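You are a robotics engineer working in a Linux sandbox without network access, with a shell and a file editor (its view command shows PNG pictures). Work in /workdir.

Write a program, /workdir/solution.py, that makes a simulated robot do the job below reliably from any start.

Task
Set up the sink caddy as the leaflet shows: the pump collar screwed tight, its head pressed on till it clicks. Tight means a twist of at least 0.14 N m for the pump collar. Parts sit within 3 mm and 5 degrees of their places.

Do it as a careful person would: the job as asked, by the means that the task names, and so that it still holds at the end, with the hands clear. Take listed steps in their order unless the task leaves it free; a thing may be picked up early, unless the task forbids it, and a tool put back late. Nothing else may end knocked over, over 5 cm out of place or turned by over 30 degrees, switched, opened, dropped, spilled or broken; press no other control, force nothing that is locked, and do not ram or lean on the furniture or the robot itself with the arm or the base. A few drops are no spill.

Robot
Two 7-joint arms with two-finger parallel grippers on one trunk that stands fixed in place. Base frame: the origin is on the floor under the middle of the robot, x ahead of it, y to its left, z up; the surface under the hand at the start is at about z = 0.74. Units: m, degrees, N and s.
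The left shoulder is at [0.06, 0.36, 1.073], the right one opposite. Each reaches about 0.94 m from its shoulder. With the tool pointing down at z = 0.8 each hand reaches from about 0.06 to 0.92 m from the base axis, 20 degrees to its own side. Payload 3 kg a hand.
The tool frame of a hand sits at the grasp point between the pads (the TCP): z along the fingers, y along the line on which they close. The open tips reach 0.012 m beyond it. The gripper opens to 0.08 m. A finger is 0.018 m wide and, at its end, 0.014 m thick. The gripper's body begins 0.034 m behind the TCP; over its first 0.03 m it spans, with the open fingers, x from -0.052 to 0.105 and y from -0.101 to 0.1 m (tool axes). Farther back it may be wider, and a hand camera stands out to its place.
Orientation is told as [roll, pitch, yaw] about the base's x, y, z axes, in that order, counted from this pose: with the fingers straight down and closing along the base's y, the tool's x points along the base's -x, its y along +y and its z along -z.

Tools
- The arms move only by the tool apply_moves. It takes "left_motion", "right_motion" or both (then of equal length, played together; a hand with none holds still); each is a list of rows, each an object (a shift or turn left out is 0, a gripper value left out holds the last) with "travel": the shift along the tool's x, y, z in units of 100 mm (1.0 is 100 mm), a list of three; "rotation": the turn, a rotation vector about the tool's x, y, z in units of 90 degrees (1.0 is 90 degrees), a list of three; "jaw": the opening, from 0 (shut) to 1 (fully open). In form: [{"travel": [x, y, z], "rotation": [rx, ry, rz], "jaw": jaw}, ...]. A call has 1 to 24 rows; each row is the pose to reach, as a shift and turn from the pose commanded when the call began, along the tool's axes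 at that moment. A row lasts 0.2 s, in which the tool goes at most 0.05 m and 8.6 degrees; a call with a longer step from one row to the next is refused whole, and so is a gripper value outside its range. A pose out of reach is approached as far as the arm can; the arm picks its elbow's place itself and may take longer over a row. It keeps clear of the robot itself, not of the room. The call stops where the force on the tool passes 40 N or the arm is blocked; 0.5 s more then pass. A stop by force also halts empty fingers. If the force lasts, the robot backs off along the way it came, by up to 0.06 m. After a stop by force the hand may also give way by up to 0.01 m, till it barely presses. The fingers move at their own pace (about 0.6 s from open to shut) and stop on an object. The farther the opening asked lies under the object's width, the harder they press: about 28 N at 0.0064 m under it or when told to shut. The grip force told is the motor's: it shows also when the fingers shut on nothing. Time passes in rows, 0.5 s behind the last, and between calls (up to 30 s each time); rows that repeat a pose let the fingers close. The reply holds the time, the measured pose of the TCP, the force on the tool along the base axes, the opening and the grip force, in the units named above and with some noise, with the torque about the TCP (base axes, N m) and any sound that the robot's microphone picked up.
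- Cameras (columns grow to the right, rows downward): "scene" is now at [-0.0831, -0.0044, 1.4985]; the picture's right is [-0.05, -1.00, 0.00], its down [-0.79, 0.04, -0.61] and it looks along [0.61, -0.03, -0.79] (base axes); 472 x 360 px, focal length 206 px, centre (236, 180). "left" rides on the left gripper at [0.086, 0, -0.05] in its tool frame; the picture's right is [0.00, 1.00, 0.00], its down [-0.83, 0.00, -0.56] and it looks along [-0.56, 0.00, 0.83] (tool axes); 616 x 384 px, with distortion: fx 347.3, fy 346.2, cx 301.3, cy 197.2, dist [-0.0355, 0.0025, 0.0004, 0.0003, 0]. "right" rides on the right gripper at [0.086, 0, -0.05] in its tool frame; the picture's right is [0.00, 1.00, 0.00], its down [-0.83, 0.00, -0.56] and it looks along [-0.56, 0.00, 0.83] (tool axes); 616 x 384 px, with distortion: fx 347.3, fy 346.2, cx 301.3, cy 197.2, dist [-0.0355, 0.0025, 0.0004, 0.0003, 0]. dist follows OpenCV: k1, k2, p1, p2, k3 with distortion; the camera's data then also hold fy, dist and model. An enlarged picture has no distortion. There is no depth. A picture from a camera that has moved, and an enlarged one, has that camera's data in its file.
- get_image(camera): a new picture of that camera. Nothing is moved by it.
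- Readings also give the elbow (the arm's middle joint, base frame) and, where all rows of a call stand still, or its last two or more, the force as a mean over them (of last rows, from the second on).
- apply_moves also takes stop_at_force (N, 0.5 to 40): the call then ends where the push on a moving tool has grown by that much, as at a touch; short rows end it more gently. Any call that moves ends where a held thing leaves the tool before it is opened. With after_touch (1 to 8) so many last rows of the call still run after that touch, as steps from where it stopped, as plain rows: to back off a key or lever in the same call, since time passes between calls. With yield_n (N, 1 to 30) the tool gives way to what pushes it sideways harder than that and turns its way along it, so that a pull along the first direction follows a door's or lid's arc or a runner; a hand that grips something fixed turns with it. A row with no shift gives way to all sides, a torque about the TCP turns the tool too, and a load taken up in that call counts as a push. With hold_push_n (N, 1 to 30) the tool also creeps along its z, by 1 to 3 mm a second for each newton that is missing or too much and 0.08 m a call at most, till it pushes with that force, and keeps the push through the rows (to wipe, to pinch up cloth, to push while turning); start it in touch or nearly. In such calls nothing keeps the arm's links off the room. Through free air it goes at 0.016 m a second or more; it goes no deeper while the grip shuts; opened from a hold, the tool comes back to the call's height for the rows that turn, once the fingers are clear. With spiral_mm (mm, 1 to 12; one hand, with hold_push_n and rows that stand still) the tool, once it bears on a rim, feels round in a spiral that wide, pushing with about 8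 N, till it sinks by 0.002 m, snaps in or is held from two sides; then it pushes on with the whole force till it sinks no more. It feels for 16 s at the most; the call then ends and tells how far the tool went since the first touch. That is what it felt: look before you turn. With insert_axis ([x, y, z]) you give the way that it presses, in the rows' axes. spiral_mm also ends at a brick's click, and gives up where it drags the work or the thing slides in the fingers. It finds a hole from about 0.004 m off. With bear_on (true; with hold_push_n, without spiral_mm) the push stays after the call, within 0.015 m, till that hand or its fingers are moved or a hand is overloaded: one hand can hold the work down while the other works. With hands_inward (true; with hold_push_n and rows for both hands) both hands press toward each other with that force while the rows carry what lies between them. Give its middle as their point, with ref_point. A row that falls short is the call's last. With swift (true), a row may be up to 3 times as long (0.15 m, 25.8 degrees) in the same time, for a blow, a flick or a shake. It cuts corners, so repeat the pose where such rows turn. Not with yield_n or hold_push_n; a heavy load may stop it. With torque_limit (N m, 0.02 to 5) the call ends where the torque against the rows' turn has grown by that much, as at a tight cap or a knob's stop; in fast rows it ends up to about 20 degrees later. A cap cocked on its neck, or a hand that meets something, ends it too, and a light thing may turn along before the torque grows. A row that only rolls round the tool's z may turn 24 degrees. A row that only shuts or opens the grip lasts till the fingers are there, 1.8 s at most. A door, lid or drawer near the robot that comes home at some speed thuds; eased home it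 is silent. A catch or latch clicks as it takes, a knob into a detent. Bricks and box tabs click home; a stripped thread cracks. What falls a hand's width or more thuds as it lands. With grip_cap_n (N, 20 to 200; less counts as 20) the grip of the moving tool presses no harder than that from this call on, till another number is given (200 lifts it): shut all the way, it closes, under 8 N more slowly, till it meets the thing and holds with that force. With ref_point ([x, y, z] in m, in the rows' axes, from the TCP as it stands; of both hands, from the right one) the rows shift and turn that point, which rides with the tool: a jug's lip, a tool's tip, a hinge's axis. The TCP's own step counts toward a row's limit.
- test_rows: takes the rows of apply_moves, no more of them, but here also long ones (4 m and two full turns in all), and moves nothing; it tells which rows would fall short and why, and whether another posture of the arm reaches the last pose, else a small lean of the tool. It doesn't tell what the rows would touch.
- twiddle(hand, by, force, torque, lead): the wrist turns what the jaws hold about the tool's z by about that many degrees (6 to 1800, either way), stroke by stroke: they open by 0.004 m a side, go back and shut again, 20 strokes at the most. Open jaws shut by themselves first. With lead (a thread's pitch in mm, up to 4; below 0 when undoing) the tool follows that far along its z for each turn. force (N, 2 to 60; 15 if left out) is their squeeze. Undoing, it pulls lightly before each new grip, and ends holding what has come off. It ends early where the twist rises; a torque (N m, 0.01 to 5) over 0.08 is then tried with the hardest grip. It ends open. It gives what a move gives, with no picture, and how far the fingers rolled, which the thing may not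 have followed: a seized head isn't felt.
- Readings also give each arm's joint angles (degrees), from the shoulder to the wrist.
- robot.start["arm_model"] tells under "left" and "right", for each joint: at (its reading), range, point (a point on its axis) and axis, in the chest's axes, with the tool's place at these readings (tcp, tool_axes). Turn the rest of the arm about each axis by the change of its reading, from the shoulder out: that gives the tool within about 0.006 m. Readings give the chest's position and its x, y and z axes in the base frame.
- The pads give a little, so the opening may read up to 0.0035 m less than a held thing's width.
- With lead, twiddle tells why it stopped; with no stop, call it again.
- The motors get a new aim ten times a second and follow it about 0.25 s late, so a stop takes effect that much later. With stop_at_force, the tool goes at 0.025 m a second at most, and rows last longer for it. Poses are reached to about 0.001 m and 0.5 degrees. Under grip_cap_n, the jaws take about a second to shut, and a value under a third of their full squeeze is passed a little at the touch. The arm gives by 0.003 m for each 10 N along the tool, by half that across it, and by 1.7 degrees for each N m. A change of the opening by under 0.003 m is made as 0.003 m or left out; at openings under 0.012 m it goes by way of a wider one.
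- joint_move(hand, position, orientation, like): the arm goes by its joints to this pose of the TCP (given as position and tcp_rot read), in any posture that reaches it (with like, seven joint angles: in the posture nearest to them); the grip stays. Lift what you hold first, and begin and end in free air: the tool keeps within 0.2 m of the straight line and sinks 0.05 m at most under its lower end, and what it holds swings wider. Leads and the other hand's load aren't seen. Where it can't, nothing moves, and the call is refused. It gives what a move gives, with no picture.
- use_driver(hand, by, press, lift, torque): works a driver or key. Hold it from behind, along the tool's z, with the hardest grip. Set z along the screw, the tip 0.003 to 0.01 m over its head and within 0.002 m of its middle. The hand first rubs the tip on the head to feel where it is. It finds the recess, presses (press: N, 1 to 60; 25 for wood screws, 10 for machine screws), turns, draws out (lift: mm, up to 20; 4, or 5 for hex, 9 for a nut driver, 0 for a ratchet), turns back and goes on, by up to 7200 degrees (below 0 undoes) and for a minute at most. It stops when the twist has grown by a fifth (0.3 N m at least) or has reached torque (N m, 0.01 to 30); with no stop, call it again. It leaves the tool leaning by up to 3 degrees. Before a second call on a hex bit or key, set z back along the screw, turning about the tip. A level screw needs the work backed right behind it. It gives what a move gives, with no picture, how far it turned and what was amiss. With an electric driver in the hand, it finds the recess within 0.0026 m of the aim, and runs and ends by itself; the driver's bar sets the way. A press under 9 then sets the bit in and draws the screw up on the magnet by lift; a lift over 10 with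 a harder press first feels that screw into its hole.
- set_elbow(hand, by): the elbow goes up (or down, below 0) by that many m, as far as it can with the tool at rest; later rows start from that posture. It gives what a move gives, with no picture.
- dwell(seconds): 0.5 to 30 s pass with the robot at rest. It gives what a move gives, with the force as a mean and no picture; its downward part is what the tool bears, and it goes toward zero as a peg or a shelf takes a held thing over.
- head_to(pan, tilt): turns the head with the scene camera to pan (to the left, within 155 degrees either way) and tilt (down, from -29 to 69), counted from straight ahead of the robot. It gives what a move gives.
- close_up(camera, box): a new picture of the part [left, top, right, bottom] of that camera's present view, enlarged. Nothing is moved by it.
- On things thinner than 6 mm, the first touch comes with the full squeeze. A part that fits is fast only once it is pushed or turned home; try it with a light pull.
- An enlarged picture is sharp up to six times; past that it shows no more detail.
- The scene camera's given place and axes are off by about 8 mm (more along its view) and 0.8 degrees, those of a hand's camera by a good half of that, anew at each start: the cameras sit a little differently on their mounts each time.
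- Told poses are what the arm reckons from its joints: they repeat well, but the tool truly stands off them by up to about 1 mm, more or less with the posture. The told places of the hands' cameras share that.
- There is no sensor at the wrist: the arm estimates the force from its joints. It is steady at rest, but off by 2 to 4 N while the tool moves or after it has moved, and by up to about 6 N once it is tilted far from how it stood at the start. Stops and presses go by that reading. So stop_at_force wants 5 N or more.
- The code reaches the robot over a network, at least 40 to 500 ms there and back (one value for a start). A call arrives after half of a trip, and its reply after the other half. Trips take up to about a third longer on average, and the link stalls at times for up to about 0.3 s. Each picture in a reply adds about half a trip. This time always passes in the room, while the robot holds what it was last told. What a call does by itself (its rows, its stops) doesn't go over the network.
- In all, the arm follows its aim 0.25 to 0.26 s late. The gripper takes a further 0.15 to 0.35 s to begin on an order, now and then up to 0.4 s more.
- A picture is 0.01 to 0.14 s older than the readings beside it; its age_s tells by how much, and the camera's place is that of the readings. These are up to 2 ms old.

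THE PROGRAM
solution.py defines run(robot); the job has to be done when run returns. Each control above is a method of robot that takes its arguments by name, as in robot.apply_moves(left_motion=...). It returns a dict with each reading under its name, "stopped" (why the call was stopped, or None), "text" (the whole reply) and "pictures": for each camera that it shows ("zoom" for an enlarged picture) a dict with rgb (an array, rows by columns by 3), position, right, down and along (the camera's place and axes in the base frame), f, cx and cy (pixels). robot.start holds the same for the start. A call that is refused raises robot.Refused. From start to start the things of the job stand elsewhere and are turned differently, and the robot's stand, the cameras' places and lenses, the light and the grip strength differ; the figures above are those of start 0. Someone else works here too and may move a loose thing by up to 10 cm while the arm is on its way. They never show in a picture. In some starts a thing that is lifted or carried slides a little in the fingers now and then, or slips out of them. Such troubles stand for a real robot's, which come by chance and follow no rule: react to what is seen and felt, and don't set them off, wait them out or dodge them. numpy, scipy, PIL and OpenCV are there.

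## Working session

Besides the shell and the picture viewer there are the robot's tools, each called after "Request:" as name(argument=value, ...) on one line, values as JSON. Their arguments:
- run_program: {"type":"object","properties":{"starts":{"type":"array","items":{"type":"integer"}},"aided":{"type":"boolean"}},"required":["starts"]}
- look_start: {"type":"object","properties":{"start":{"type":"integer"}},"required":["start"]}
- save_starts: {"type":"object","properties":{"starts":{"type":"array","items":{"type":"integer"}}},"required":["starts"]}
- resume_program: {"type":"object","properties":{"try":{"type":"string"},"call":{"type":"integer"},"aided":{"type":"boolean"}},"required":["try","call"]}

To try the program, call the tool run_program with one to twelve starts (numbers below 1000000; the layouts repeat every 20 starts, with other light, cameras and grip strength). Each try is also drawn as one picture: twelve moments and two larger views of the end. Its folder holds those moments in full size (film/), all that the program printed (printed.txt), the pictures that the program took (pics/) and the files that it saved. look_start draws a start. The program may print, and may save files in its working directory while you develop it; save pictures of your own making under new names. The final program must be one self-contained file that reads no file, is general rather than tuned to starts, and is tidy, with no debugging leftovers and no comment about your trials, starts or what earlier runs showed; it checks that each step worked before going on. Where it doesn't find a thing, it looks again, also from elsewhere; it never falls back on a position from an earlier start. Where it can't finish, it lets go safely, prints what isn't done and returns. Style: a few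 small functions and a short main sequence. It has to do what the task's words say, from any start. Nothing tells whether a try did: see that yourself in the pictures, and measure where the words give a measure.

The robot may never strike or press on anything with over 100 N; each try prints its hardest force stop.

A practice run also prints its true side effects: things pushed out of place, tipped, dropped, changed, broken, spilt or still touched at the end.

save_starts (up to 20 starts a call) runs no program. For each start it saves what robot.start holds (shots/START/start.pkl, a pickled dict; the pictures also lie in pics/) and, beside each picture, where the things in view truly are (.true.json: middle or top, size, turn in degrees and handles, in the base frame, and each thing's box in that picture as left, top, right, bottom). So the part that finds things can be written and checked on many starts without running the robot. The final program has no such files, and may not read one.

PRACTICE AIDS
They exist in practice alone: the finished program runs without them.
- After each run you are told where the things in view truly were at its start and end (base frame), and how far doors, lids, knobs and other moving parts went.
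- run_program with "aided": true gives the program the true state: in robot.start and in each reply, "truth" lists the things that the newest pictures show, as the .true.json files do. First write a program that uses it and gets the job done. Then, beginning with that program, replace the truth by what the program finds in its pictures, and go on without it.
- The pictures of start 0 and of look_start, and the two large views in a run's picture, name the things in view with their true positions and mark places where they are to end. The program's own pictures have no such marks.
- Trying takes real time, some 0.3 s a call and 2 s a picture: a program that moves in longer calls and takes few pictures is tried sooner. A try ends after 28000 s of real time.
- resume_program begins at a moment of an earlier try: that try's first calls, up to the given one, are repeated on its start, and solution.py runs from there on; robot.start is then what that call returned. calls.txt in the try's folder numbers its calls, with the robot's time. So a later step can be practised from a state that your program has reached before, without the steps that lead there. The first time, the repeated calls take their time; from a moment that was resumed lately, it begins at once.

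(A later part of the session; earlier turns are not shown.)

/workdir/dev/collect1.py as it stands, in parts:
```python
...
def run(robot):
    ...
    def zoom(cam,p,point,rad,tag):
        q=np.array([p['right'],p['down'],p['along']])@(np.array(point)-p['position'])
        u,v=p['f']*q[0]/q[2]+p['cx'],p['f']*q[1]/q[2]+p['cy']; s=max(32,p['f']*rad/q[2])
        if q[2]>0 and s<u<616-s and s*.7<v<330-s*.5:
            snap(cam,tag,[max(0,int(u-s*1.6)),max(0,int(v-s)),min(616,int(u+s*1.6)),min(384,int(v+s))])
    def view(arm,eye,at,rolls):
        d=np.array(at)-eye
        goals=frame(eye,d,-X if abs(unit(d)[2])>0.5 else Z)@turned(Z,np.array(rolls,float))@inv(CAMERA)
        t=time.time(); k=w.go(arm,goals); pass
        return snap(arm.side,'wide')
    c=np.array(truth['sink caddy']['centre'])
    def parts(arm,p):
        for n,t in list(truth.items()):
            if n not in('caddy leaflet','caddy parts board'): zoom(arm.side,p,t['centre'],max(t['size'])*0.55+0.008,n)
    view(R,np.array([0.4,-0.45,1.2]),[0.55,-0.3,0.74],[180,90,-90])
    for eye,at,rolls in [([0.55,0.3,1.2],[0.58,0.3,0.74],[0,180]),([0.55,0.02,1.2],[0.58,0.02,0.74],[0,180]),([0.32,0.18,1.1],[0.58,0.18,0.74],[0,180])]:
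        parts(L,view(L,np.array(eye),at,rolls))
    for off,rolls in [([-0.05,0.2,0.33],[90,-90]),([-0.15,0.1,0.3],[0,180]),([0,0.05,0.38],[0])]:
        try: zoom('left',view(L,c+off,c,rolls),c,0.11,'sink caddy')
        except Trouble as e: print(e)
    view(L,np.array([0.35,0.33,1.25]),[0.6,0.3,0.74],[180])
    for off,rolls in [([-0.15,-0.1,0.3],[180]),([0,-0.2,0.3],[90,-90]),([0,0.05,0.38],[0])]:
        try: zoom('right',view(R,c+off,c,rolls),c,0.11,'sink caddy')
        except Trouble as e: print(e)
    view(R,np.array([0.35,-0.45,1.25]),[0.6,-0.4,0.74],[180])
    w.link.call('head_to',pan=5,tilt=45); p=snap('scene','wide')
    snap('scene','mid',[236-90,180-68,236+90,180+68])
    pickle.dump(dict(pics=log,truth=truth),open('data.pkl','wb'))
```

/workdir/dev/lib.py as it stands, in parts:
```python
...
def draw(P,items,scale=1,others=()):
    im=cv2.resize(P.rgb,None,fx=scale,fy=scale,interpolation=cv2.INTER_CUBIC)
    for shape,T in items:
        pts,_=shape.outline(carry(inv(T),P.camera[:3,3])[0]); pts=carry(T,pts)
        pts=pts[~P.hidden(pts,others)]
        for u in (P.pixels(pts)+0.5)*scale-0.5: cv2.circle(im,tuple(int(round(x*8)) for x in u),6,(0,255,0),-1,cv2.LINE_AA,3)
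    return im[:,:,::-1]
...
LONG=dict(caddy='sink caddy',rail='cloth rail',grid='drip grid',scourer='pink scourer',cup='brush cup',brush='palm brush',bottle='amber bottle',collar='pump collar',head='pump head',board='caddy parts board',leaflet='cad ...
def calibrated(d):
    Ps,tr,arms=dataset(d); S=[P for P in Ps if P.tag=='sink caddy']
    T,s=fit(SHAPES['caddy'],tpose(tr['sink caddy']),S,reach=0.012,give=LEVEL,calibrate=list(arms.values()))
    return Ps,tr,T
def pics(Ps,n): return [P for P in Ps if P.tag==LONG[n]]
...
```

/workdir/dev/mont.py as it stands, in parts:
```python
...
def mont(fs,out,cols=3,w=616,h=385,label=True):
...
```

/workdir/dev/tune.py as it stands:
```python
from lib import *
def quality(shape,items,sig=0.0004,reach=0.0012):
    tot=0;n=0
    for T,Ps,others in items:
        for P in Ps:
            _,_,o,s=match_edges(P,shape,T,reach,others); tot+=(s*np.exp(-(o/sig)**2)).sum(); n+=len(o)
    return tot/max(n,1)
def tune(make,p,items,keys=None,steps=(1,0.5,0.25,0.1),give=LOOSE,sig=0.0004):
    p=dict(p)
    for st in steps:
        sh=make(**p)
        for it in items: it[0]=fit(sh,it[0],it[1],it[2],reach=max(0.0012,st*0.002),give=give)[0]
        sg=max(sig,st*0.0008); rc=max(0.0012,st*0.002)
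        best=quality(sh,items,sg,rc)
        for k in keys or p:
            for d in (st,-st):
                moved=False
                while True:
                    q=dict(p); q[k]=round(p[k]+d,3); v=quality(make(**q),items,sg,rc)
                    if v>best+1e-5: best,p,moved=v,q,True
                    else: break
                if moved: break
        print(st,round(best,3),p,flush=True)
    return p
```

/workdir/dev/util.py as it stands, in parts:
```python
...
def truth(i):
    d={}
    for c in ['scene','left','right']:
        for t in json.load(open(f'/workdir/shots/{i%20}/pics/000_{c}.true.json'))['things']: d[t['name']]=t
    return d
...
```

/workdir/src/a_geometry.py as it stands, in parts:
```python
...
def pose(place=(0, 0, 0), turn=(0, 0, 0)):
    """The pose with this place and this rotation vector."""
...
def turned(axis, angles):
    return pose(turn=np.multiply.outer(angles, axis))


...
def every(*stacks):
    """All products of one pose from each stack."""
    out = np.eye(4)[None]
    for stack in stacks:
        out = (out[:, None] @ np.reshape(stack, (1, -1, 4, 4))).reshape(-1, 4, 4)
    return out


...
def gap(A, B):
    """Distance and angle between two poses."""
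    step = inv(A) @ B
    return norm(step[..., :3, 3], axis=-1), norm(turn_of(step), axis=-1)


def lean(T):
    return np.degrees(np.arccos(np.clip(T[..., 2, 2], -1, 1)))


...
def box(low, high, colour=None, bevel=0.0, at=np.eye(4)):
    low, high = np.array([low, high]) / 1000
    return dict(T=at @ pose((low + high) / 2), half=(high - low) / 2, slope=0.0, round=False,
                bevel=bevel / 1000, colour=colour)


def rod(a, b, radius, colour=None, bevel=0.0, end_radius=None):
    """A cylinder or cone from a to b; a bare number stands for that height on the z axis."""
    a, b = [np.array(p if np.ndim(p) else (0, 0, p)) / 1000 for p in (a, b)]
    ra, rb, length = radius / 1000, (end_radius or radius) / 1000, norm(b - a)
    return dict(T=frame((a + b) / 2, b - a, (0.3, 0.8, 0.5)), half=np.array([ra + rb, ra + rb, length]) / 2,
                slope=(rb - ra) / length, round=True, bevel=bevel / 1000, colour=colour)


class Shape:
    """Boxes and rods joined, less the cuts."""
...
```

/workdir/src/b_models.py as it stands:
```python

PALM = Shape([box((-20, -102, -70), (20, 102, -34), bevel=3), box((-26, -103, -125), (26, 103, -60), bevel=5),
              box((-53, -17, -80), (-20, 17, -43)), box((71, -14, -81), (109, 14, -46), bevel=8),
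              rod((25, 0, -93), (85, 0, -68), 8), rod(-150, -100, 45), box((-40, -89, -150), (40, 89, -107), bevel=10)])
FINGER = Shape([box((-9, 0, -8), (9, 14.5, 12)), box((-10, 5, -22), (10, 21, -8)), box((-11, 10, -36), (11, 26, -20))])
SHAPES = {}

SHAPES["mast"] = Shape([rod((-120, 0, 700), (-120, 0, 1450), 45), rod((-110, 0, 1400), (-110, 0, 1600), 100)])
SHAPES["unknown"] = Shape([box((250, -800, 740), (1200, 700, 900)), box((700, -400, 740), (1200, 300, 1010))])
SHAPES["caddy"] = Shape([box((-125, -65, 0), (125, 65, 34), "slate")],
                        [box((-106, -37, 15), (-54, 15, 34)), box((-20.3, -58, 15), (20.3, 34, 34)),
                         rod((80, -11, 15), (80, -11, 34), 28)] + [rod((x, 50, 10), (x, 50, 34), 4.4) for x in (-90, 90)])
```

View /workdir/dev/m.png

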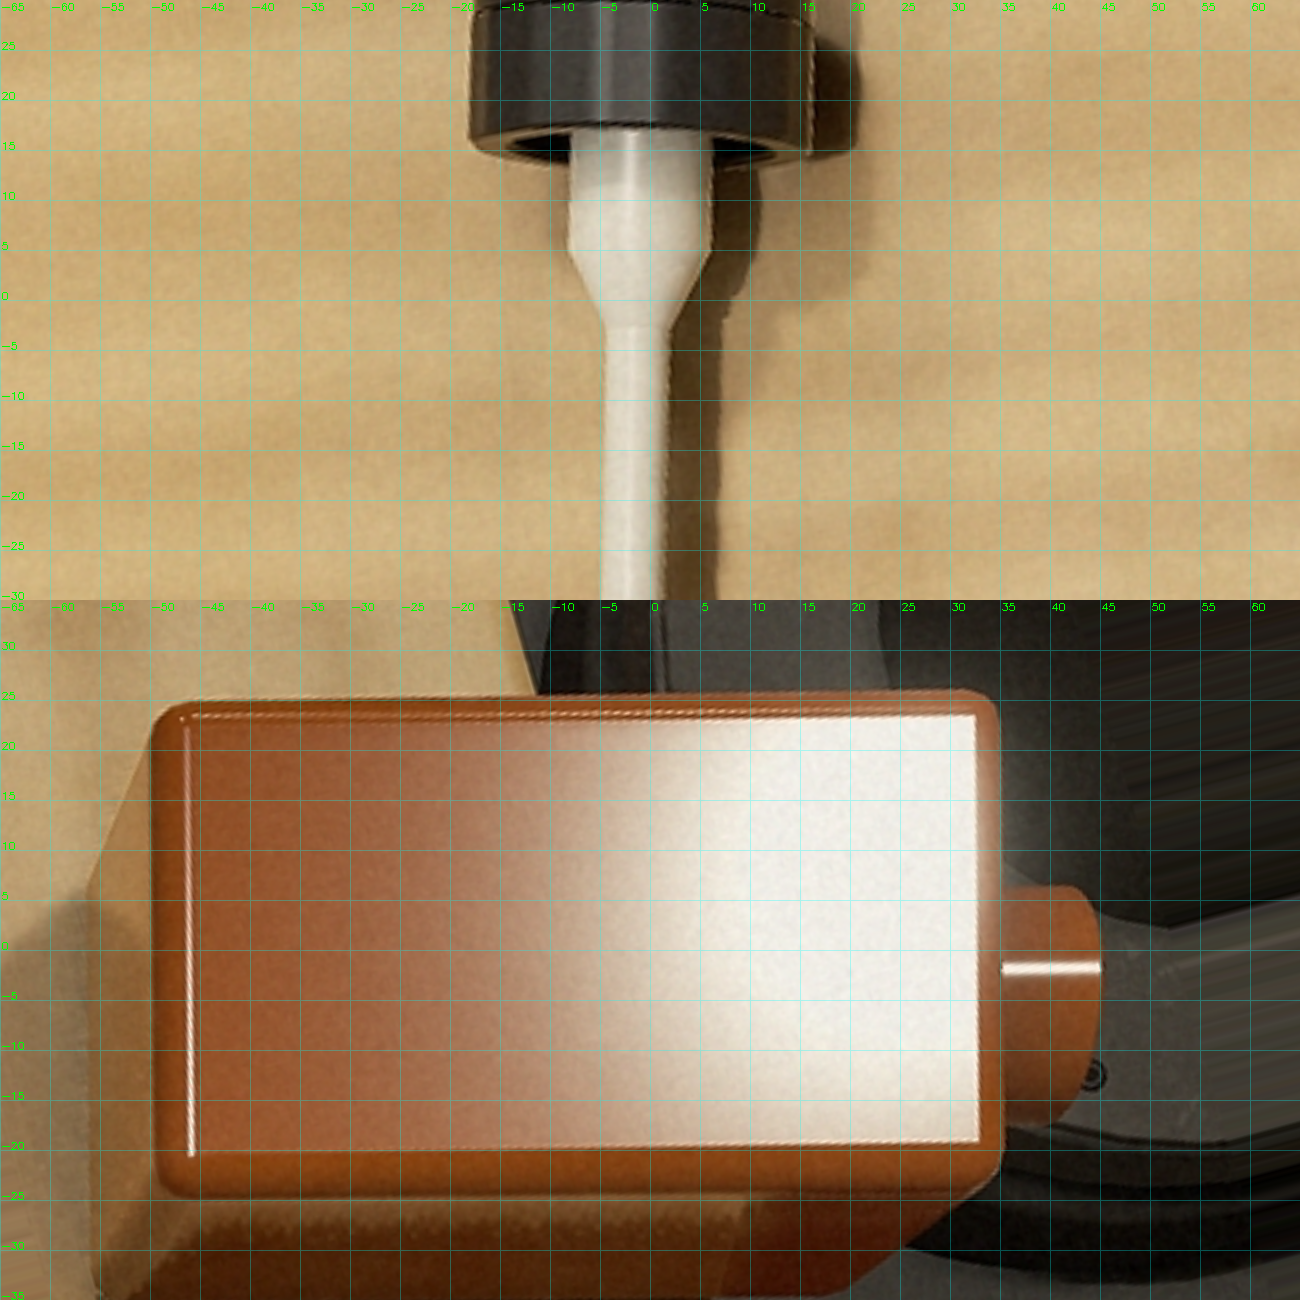

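View /workdir/dev/m2.png

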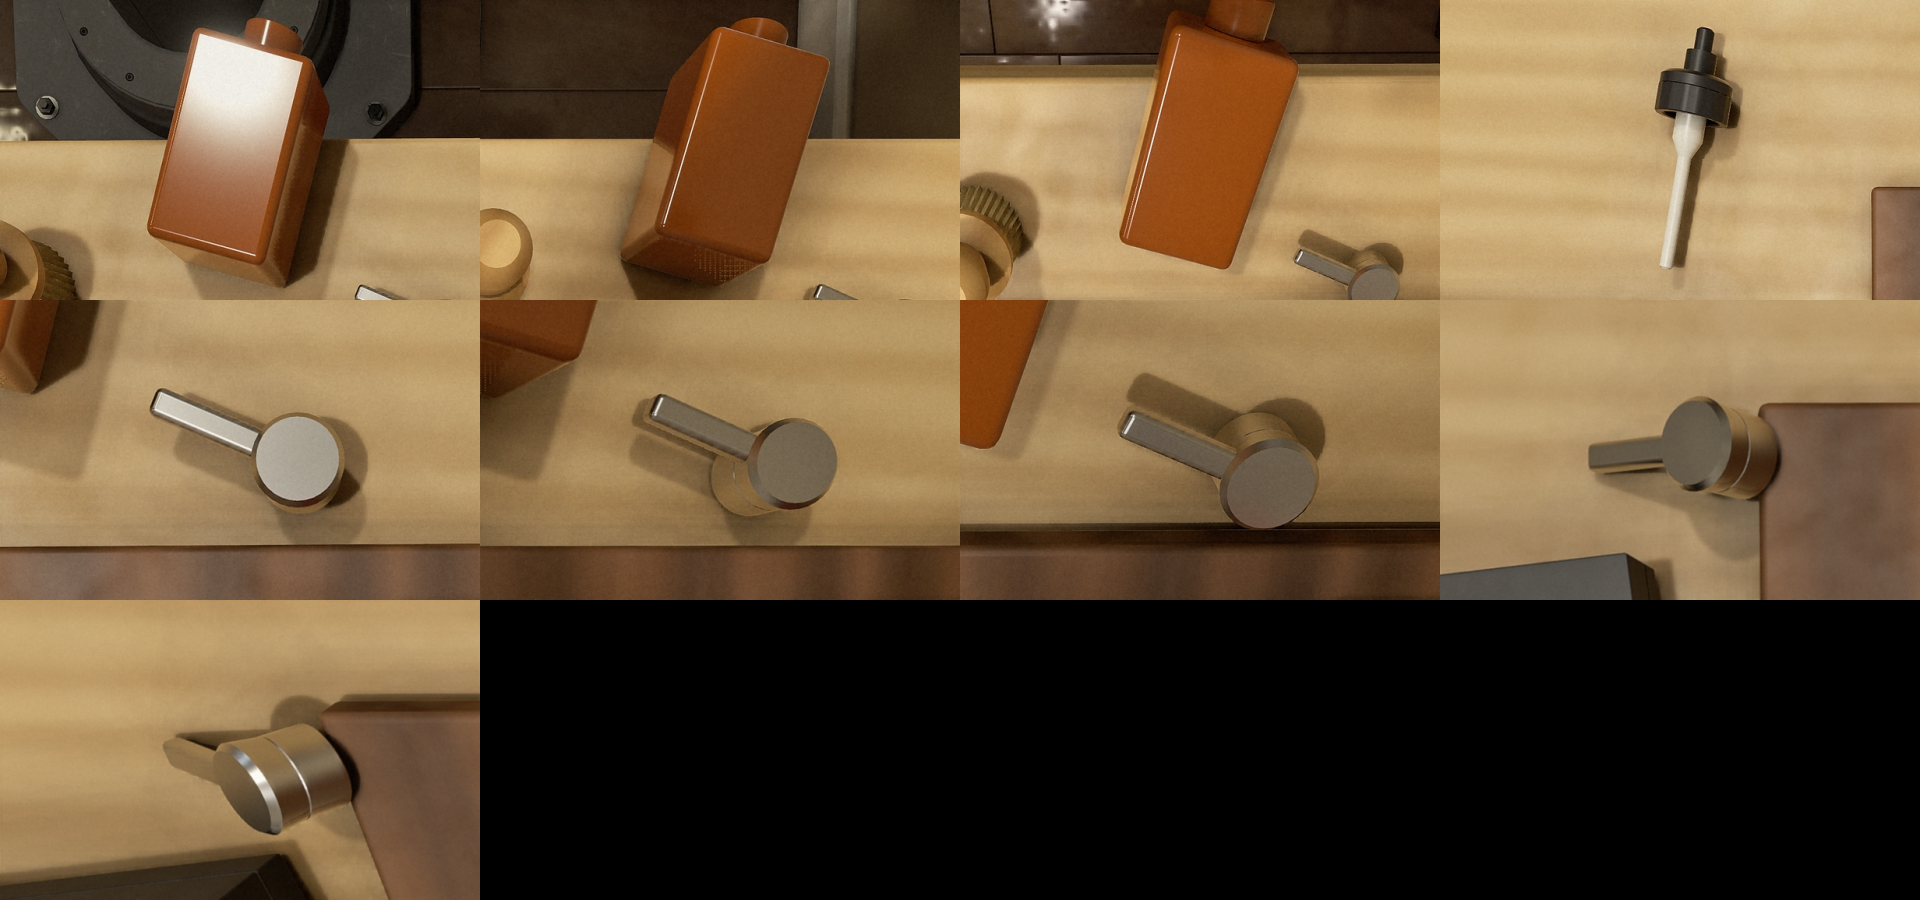

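```bash
cd /workdir/dev; cat > models0.py <<'EOF'
from tune import *
def bottle(w=25,h=85,b=4,nr=12,top=99,mr=8.5): return Shape([box((-w,-w,0),(w,w,h),'amber',b),rod(h-1,top,nr,'amber')],[rod(h-5,top,mr)])
def collar(r=16.5,h=18,r1=6.5,h1=29,r2=4,h2=40.2,wr=7.1,w1=-10.3,w2=-18,tr=3.1,tip=-70.8,ir=13.5):
    return Shape([rod(0,h,r,'black'),rod(h,h1,r1,'black'),rod(h1,h2,r2,'black'),rod(w1,1,wr,'white'),rod(w2,w1,tr,'white',end_radius=wr),rod(tip,w2,tr,'white')])
def head(r=12.5,h=22,c=1.5,cz=1.5,sw=4.2,sl=42.5,z0=13,z1=20,b=1.5): return Shape([rod(0,h-cz,r,'chrome'),rod(h-cz,h,r,'steel',end_radius=r-c),box((-sw,-sl,z0),(sw,-10,z1),'steel',b)])
def grid(w=19,l=44,h=42,t=3,bt=6,sw=12,sh=2.5,sp=12): return Shape([box((-w,-l,0),(w,l,bt),'white'),box((-w,-l,0),(w,-l+t,h),'white'),box((-w,l-t,0),(w,l,h),'white')],[box((-sw,k*sp-sh,0),(sw,k*sp+sh,bt)) for k in np.arange(6)-2.5])
def cup(r=27,h=38,ri=24,f=5): return Shape([rod(0,h,r,'white')],[rod(f,h,ri)])
def brush(r0=20,r1=19,z1=24,rd=21,z2=32,ra=11,zb=48,rb=15,zc=64,rc=16,rt=9,top=76):
    return Shape([rod(0,z1,r0,'bristle',end_radius=r1),rod(z1,z2,rd,'wood'),rod(z2,zb,ra,'wood',end_radius=rb),rod(zb,zc,rb,'wood',end_radius=rc),rod(zc,top,rc,'wood',end_radius=rt)])
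def scourer(w=15,l=34,h=90,s=7.5,b=3,b2=2): return Shape([box((-w,-l,0),(s,l,h),'pink',b),box((s,-l,0),(w,l,h),'maroon',b2)])
def rail(x=90,r=4,h=136,c=20):
    bend=[(x-c+c*np.cos(a),0,h-c+c*np.sin(a)) for a in np.radians([0,30,60,90])]
    path=[(x,0,0)]+bend; path+= [(-a,b,z) for a,b,z in path[::-1]]
    return Shape([rod(a,b,r,'steel') for a,b in zip(path,path[1:])])
def board(l=200,w=90,h=12,tx=70,ty=35,tr=12,th=98,ti=8.5,bx=-80,by=70,bw=12,bh=30):
    return Shape([box((-l,-w,0),(l,w,h),'walnut',1),rod((tx,ty,h),(tx,ty,th),tr,'wood')]+[box((bx+s-bw,by-bw,h),(bx+s+bw,by+bw,bh),'wood') for s in(-90,90)],[rod((tx,ty,30),(tx,ty,th),ti)])
def leaflet(w=210,d=96.5,h=265,t=2):
    s=np.hypot(d,h); a=np.degrees(np.arctan2(d,h))
    return Shape([box((-w,0,0),(w,t,s),'paper',at=turned(Z,k)@pose((0,-d/1000,0),(-a,0,0))) for k in (0,180)])
MAKE=dict(bottle=bottle,collar=collar,head=head,grid=grid,cup=cup,brush=brush,scourer=scourer,rail=rail,board=board,leaflet=leaflet)
def start_pose(n,t,Ps,shape,pp):
    c=np.array(t['centre']); 
    if n=='rail': return pose((c[0],c[1],t['foot_top_z'][0]),(0,0,t['yaw']-90))
    R=turned(Z,t['yaw'])
    if t['tilt']<3: return pose(c)@R@pose(-shape.middle)
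    if t['tilt']>60: cands=every(turned(Z,np.arange(0,360,10.)),turned(X,90))
    else: cands=np.array([turned(np.array([np.cos(a),np.sin(a),0]),t['tilt'])@R for a in np.radians(np.arange(0,360,30))])
    cands=pose(c)@cands@pose(-shape.middle)
    return max(cands,key=lambda T: quality(shape,[(T,pp,())],0.003,0.005))
def items_for(n,shape,sets):
    out=[]
    for Ps,tr,C in sets:
        if LONG[n] not in tr: continue
        pp=pics(Ps,n) if n not in('board','leaflet') else [P for P in Ps if P.tag=='wide' and P.cam!='scene']
        if n=='board': pp+=pics(Ps,'rail')
        if not pp: continue
        T=start_pose(n,tr[LONG[n]],Ps,shape,pp); T1,s=fit(shape,T,pp,reach=0.004)
        print(n,len(pp),'score %.2f'%s,'moved',np.round(gap(T@pose(shape.middle),T1@pose(shape.middle)),4),'lean %.1f'%lean(T1),'z %.4f'%T1[2,3]); out.append([T1,pp,()])
    return out
if __name__=='__main__':
    sets=[calibrated(f'008_start{i}') for i in (10,0,13)]
    ims=[]
    for n,mk in MAKE.items():
        sh=mk(); it=items_for(n,sh,sets)
        T,pp,_=it[0]; ims.append(draw(pp[1 if n in('board','leaflet') else -1 if n!='collar' else 0],[(sh,T)]))
    Ps=sets[2][0]; sh=brush(); T,pp,_=items_for('brush',sh,sets[1:2])[0]; ims+=[draw(P,[(sh,T)]) for P in pp[:2]]
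    mont(ims,'m.png',3)
EOF
python3 models0.py
```

```text
bottle 3 score 0.65 moved [0.0014 1.6942] lean 88.5 z 0.7650
bottle 3 score 0.69 moved [0.0014 0.7008] lean 0.5 z 0.7519
bottle 3 score 0.80 moved [0.0025 5.349 ] lean 89.5 z 0.7669
collar 3 score 0.56 moved [0.0033 1.4057] lean 89.9 z 0.7579
collar 3 score 0.44 moved [0.002  3.9846] lean 89.8 z 0.7546
collar 1 score 0.72 moved [0.0089 3.5066] lean 87.9 z 0.7484
head 3 score 0.61 moved [0.0028 3.3254] lean 3.3 z 0.7410
head 2 score 0.67 moved [ 0.0031 15.7165] lean 30.7 z 0.7497
head 3 score 0.68 moved [0.0023 6.0259] lean 6.0 z 0.7414
grid 3 score 0.57 moved [0.0042 1.3192] lean 1.2 z 0.7430
grid 2 score 0.59 moved [0.002  0.6927] lean 0.7 z 0.7411
grid 3 score 0.63 moved [0.0009 1.0054] lean 1.0 z 0.7527
cup 2 score 0.67 moved [0.0022 4.8399] lean 0.5 z 0.7515
cup 3 score 0.73 moved [ 0.0021 12.02  ] lean 0.6 z 0.7410
cup 2 score 0.83 moved [0.0018 7.4943] lean 0.5 z 0.7395
brush 3 score 0.41 moved [0.005  3.6402] lean 1.2 z 0.7450
brush 3 score 0.43 moved [0.0012 1.946 ] lean 1.6 z 0.7411
brush 3 score 0.55 moved [0.0053 7.0423] lean 1.0 z 0.7453
scourer 2 score 0.82 moved [0.0036 0.7475] lean 0.3 z 0.7539
scourer 3 score 0.74 moved [0.0031 0.7377] lean 0.6 z 0.7550
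scourer 3 score 0.81 moved [0.0027 0.5636] lean 0.5 z 0.7542
rail 2 score 0.55 moved [0.0024 1.3557] lean 0.9 z 0.7508
rail 3 score 0.49 moved [0.0007 0.3745] lean 0.3 z 0.7514
rail 1 score 0.68 moved [0.0009 0.5412] lean 0.5 z 0.7524
board 14 score 0.39 moved [0.0006 0.6457] lean 0.5 z 0.7401
board 15 score 0.32 moved [0.0006 0.2535] lean 0.2 z 0.7403
board 13 score 0.47 moved [0.0013 1.0167] lean 1.0 z 0.7412
leaflet 12 score 0.26 moved [0.0039 1.715 ] lean 1.5 z 0.7427
leaflet 12 score 0.24 moved [0.005  1.4627] lean 1.4 z 0.7396
leaflet 12 score 0.38 moved [0.0035 1.1442] lean 1.1 z 0.7440
brush 3 score 0.43 moved [0.0012 1.946 ] lean 1.6 z 0.7411
```

View /workdir/dev/m.png

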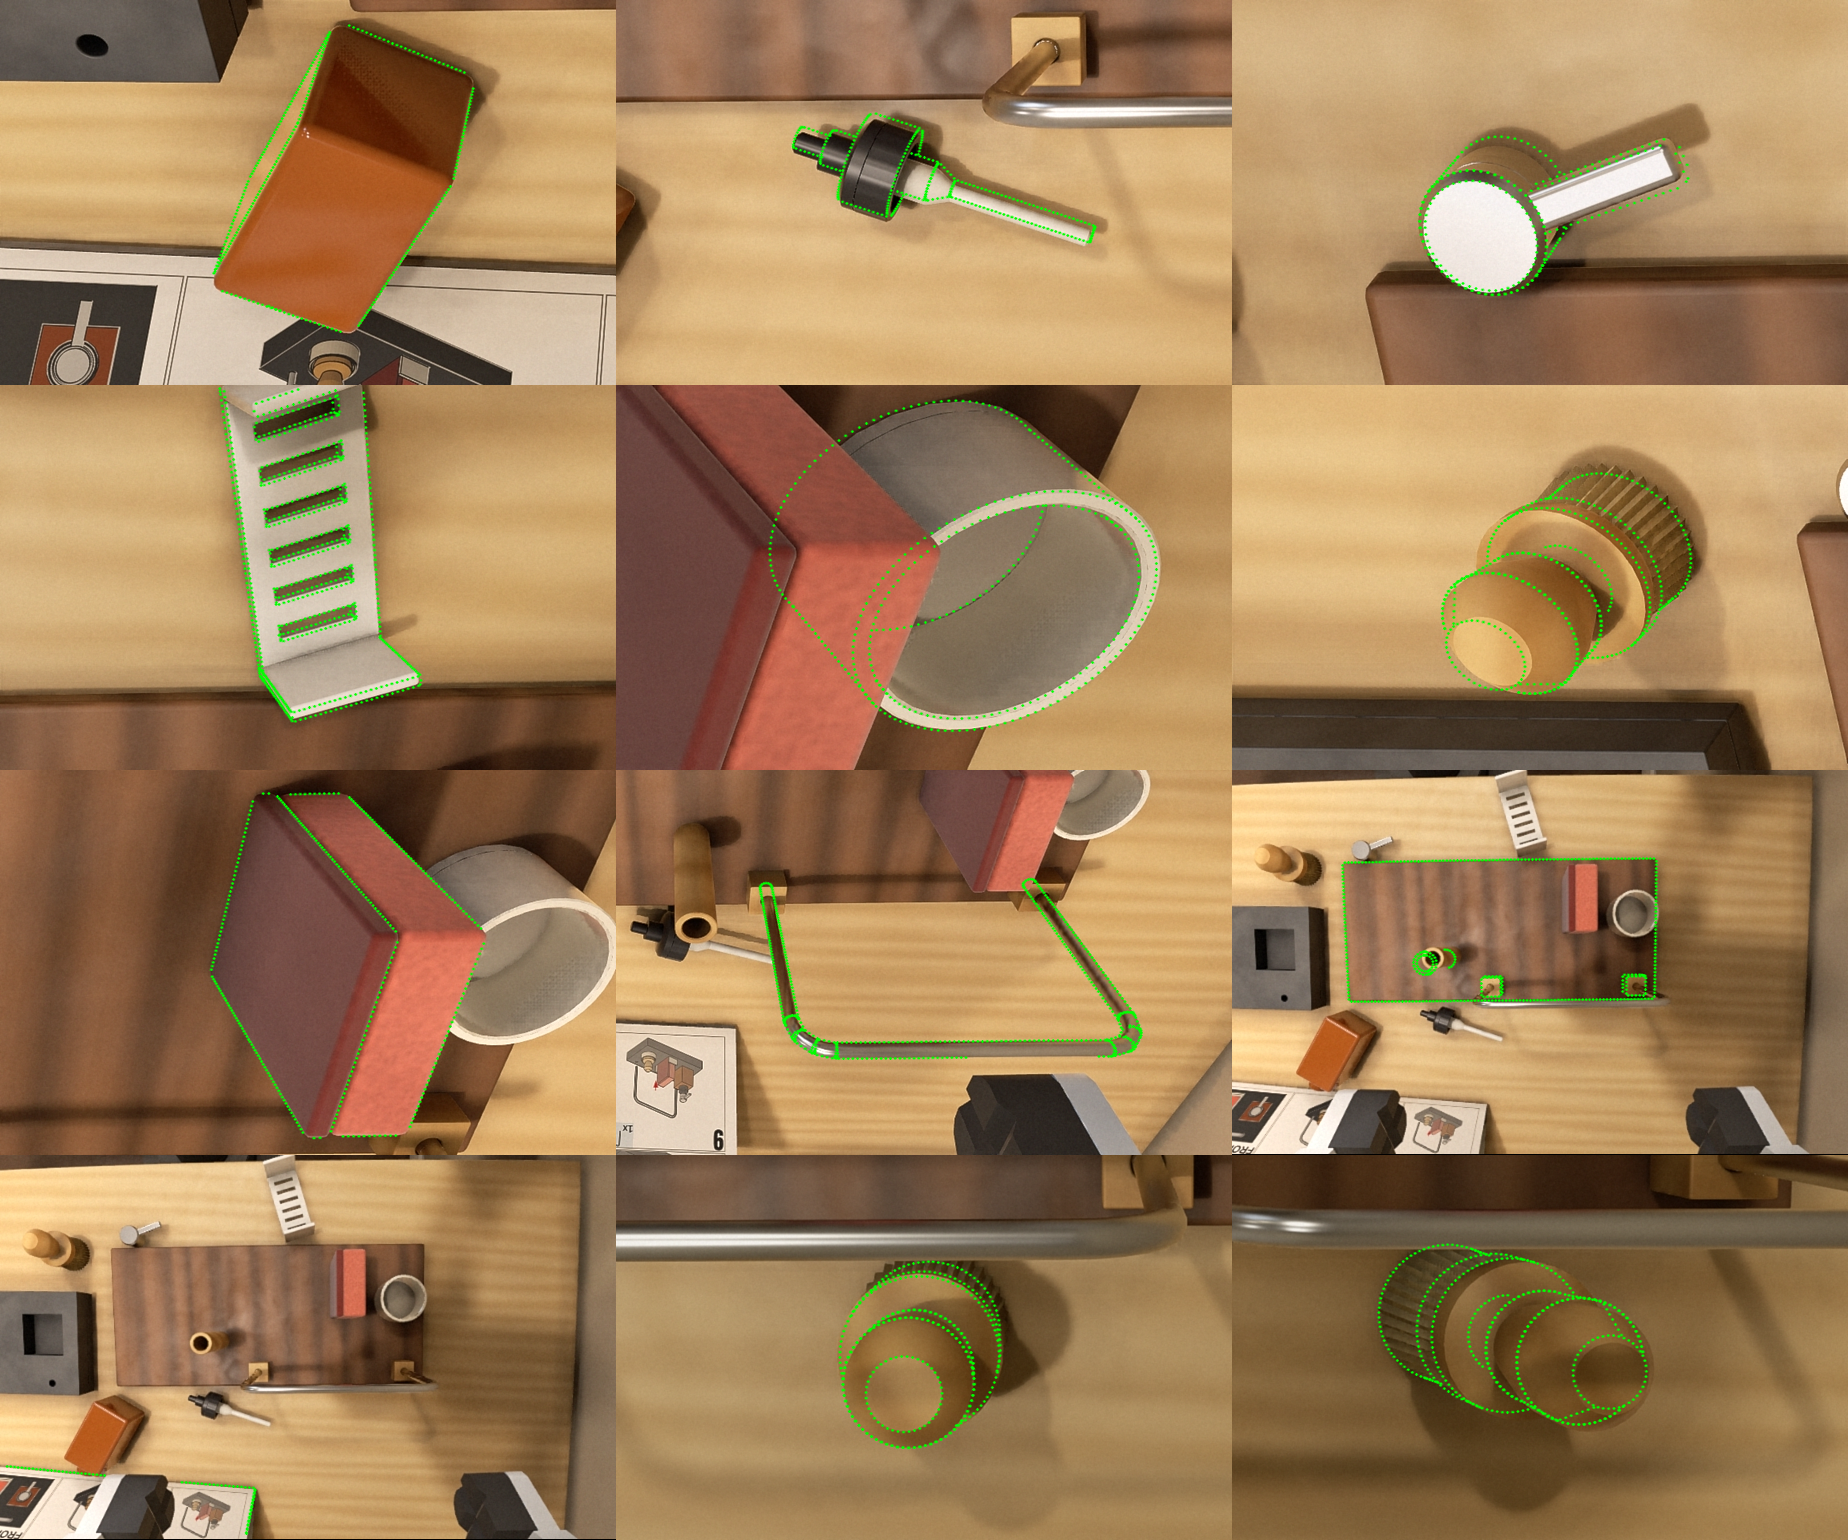

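```bash
cd /workdir; python3 - <<'EOF'
s=open('dev/collect1.py').read()
i=s.index("    view(R,np.array([0.4,-0.45,1.2])"); j=s.index("    pickle.dump")
s=s[:i]+'''    b=np.array(truth['caddy parts board']['centre']); b[2]=0.74; w.wall=b[1]+0.39
    view(R,np.array([0.55,-0.22,1.22]),[0.58,-0.22,0.74],[180,0])
    view(L,np.array([0.55,0.25,1.22]),[0.58,0.25,0.74],[180,0])
    def calib(arm,s):
        for off,rolls in [([-0.15,0.08*s,0.28],[180]),([0,0.17*s,0.3],[-90*s]),([0,0,0.36],[0])]:
            try: zoom(arm.side,view(arm,c+off,c,rolls),c,0.11,'sink caddy')
            except Trouble as e: print(e,off)
    calib(R,-1)
    for dx,dy in [(0.07,-0.33),(-0.12,-0.3)]: parts(R,view(R,b+[dx,dy,0.42],b+[0,dy,0],[0,180]))
    view(R,np.array([0.35,-0.5,1.25]),[0.6,-0.4,0.74],[180])
    for dx,dy in [(0.07,0.14),(-0.12,0.12),(-0.12,-0.1),(0.07,-0.08)]: parts(L,view(L,b+[dx,dy,0.42],b+[0,dy,0],[0,180]))
    calib(L,1)
'''+s[j:]
s=s.replace("if q[2]>0 and s<u<616-s and s*.7<v<330-s*.5:","if q[2]>0 and max(s,120)<u<616-max(s,120) and s*.7<v<340-s*.5 or tag=='sink caddy' and rad==0.11:")
s=s.replace("if n not in('caddy leaflet','caddy parts board')","if n not in('caddy leaflet','caddy parts board','sink caddy')")
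open('dev/collect2.py','w').write(s)
EOF
cat src/a_geometry.py src/b_models.py src/d_arms.py dev/collect2.py > solution.py
```

```text
(no output)
```

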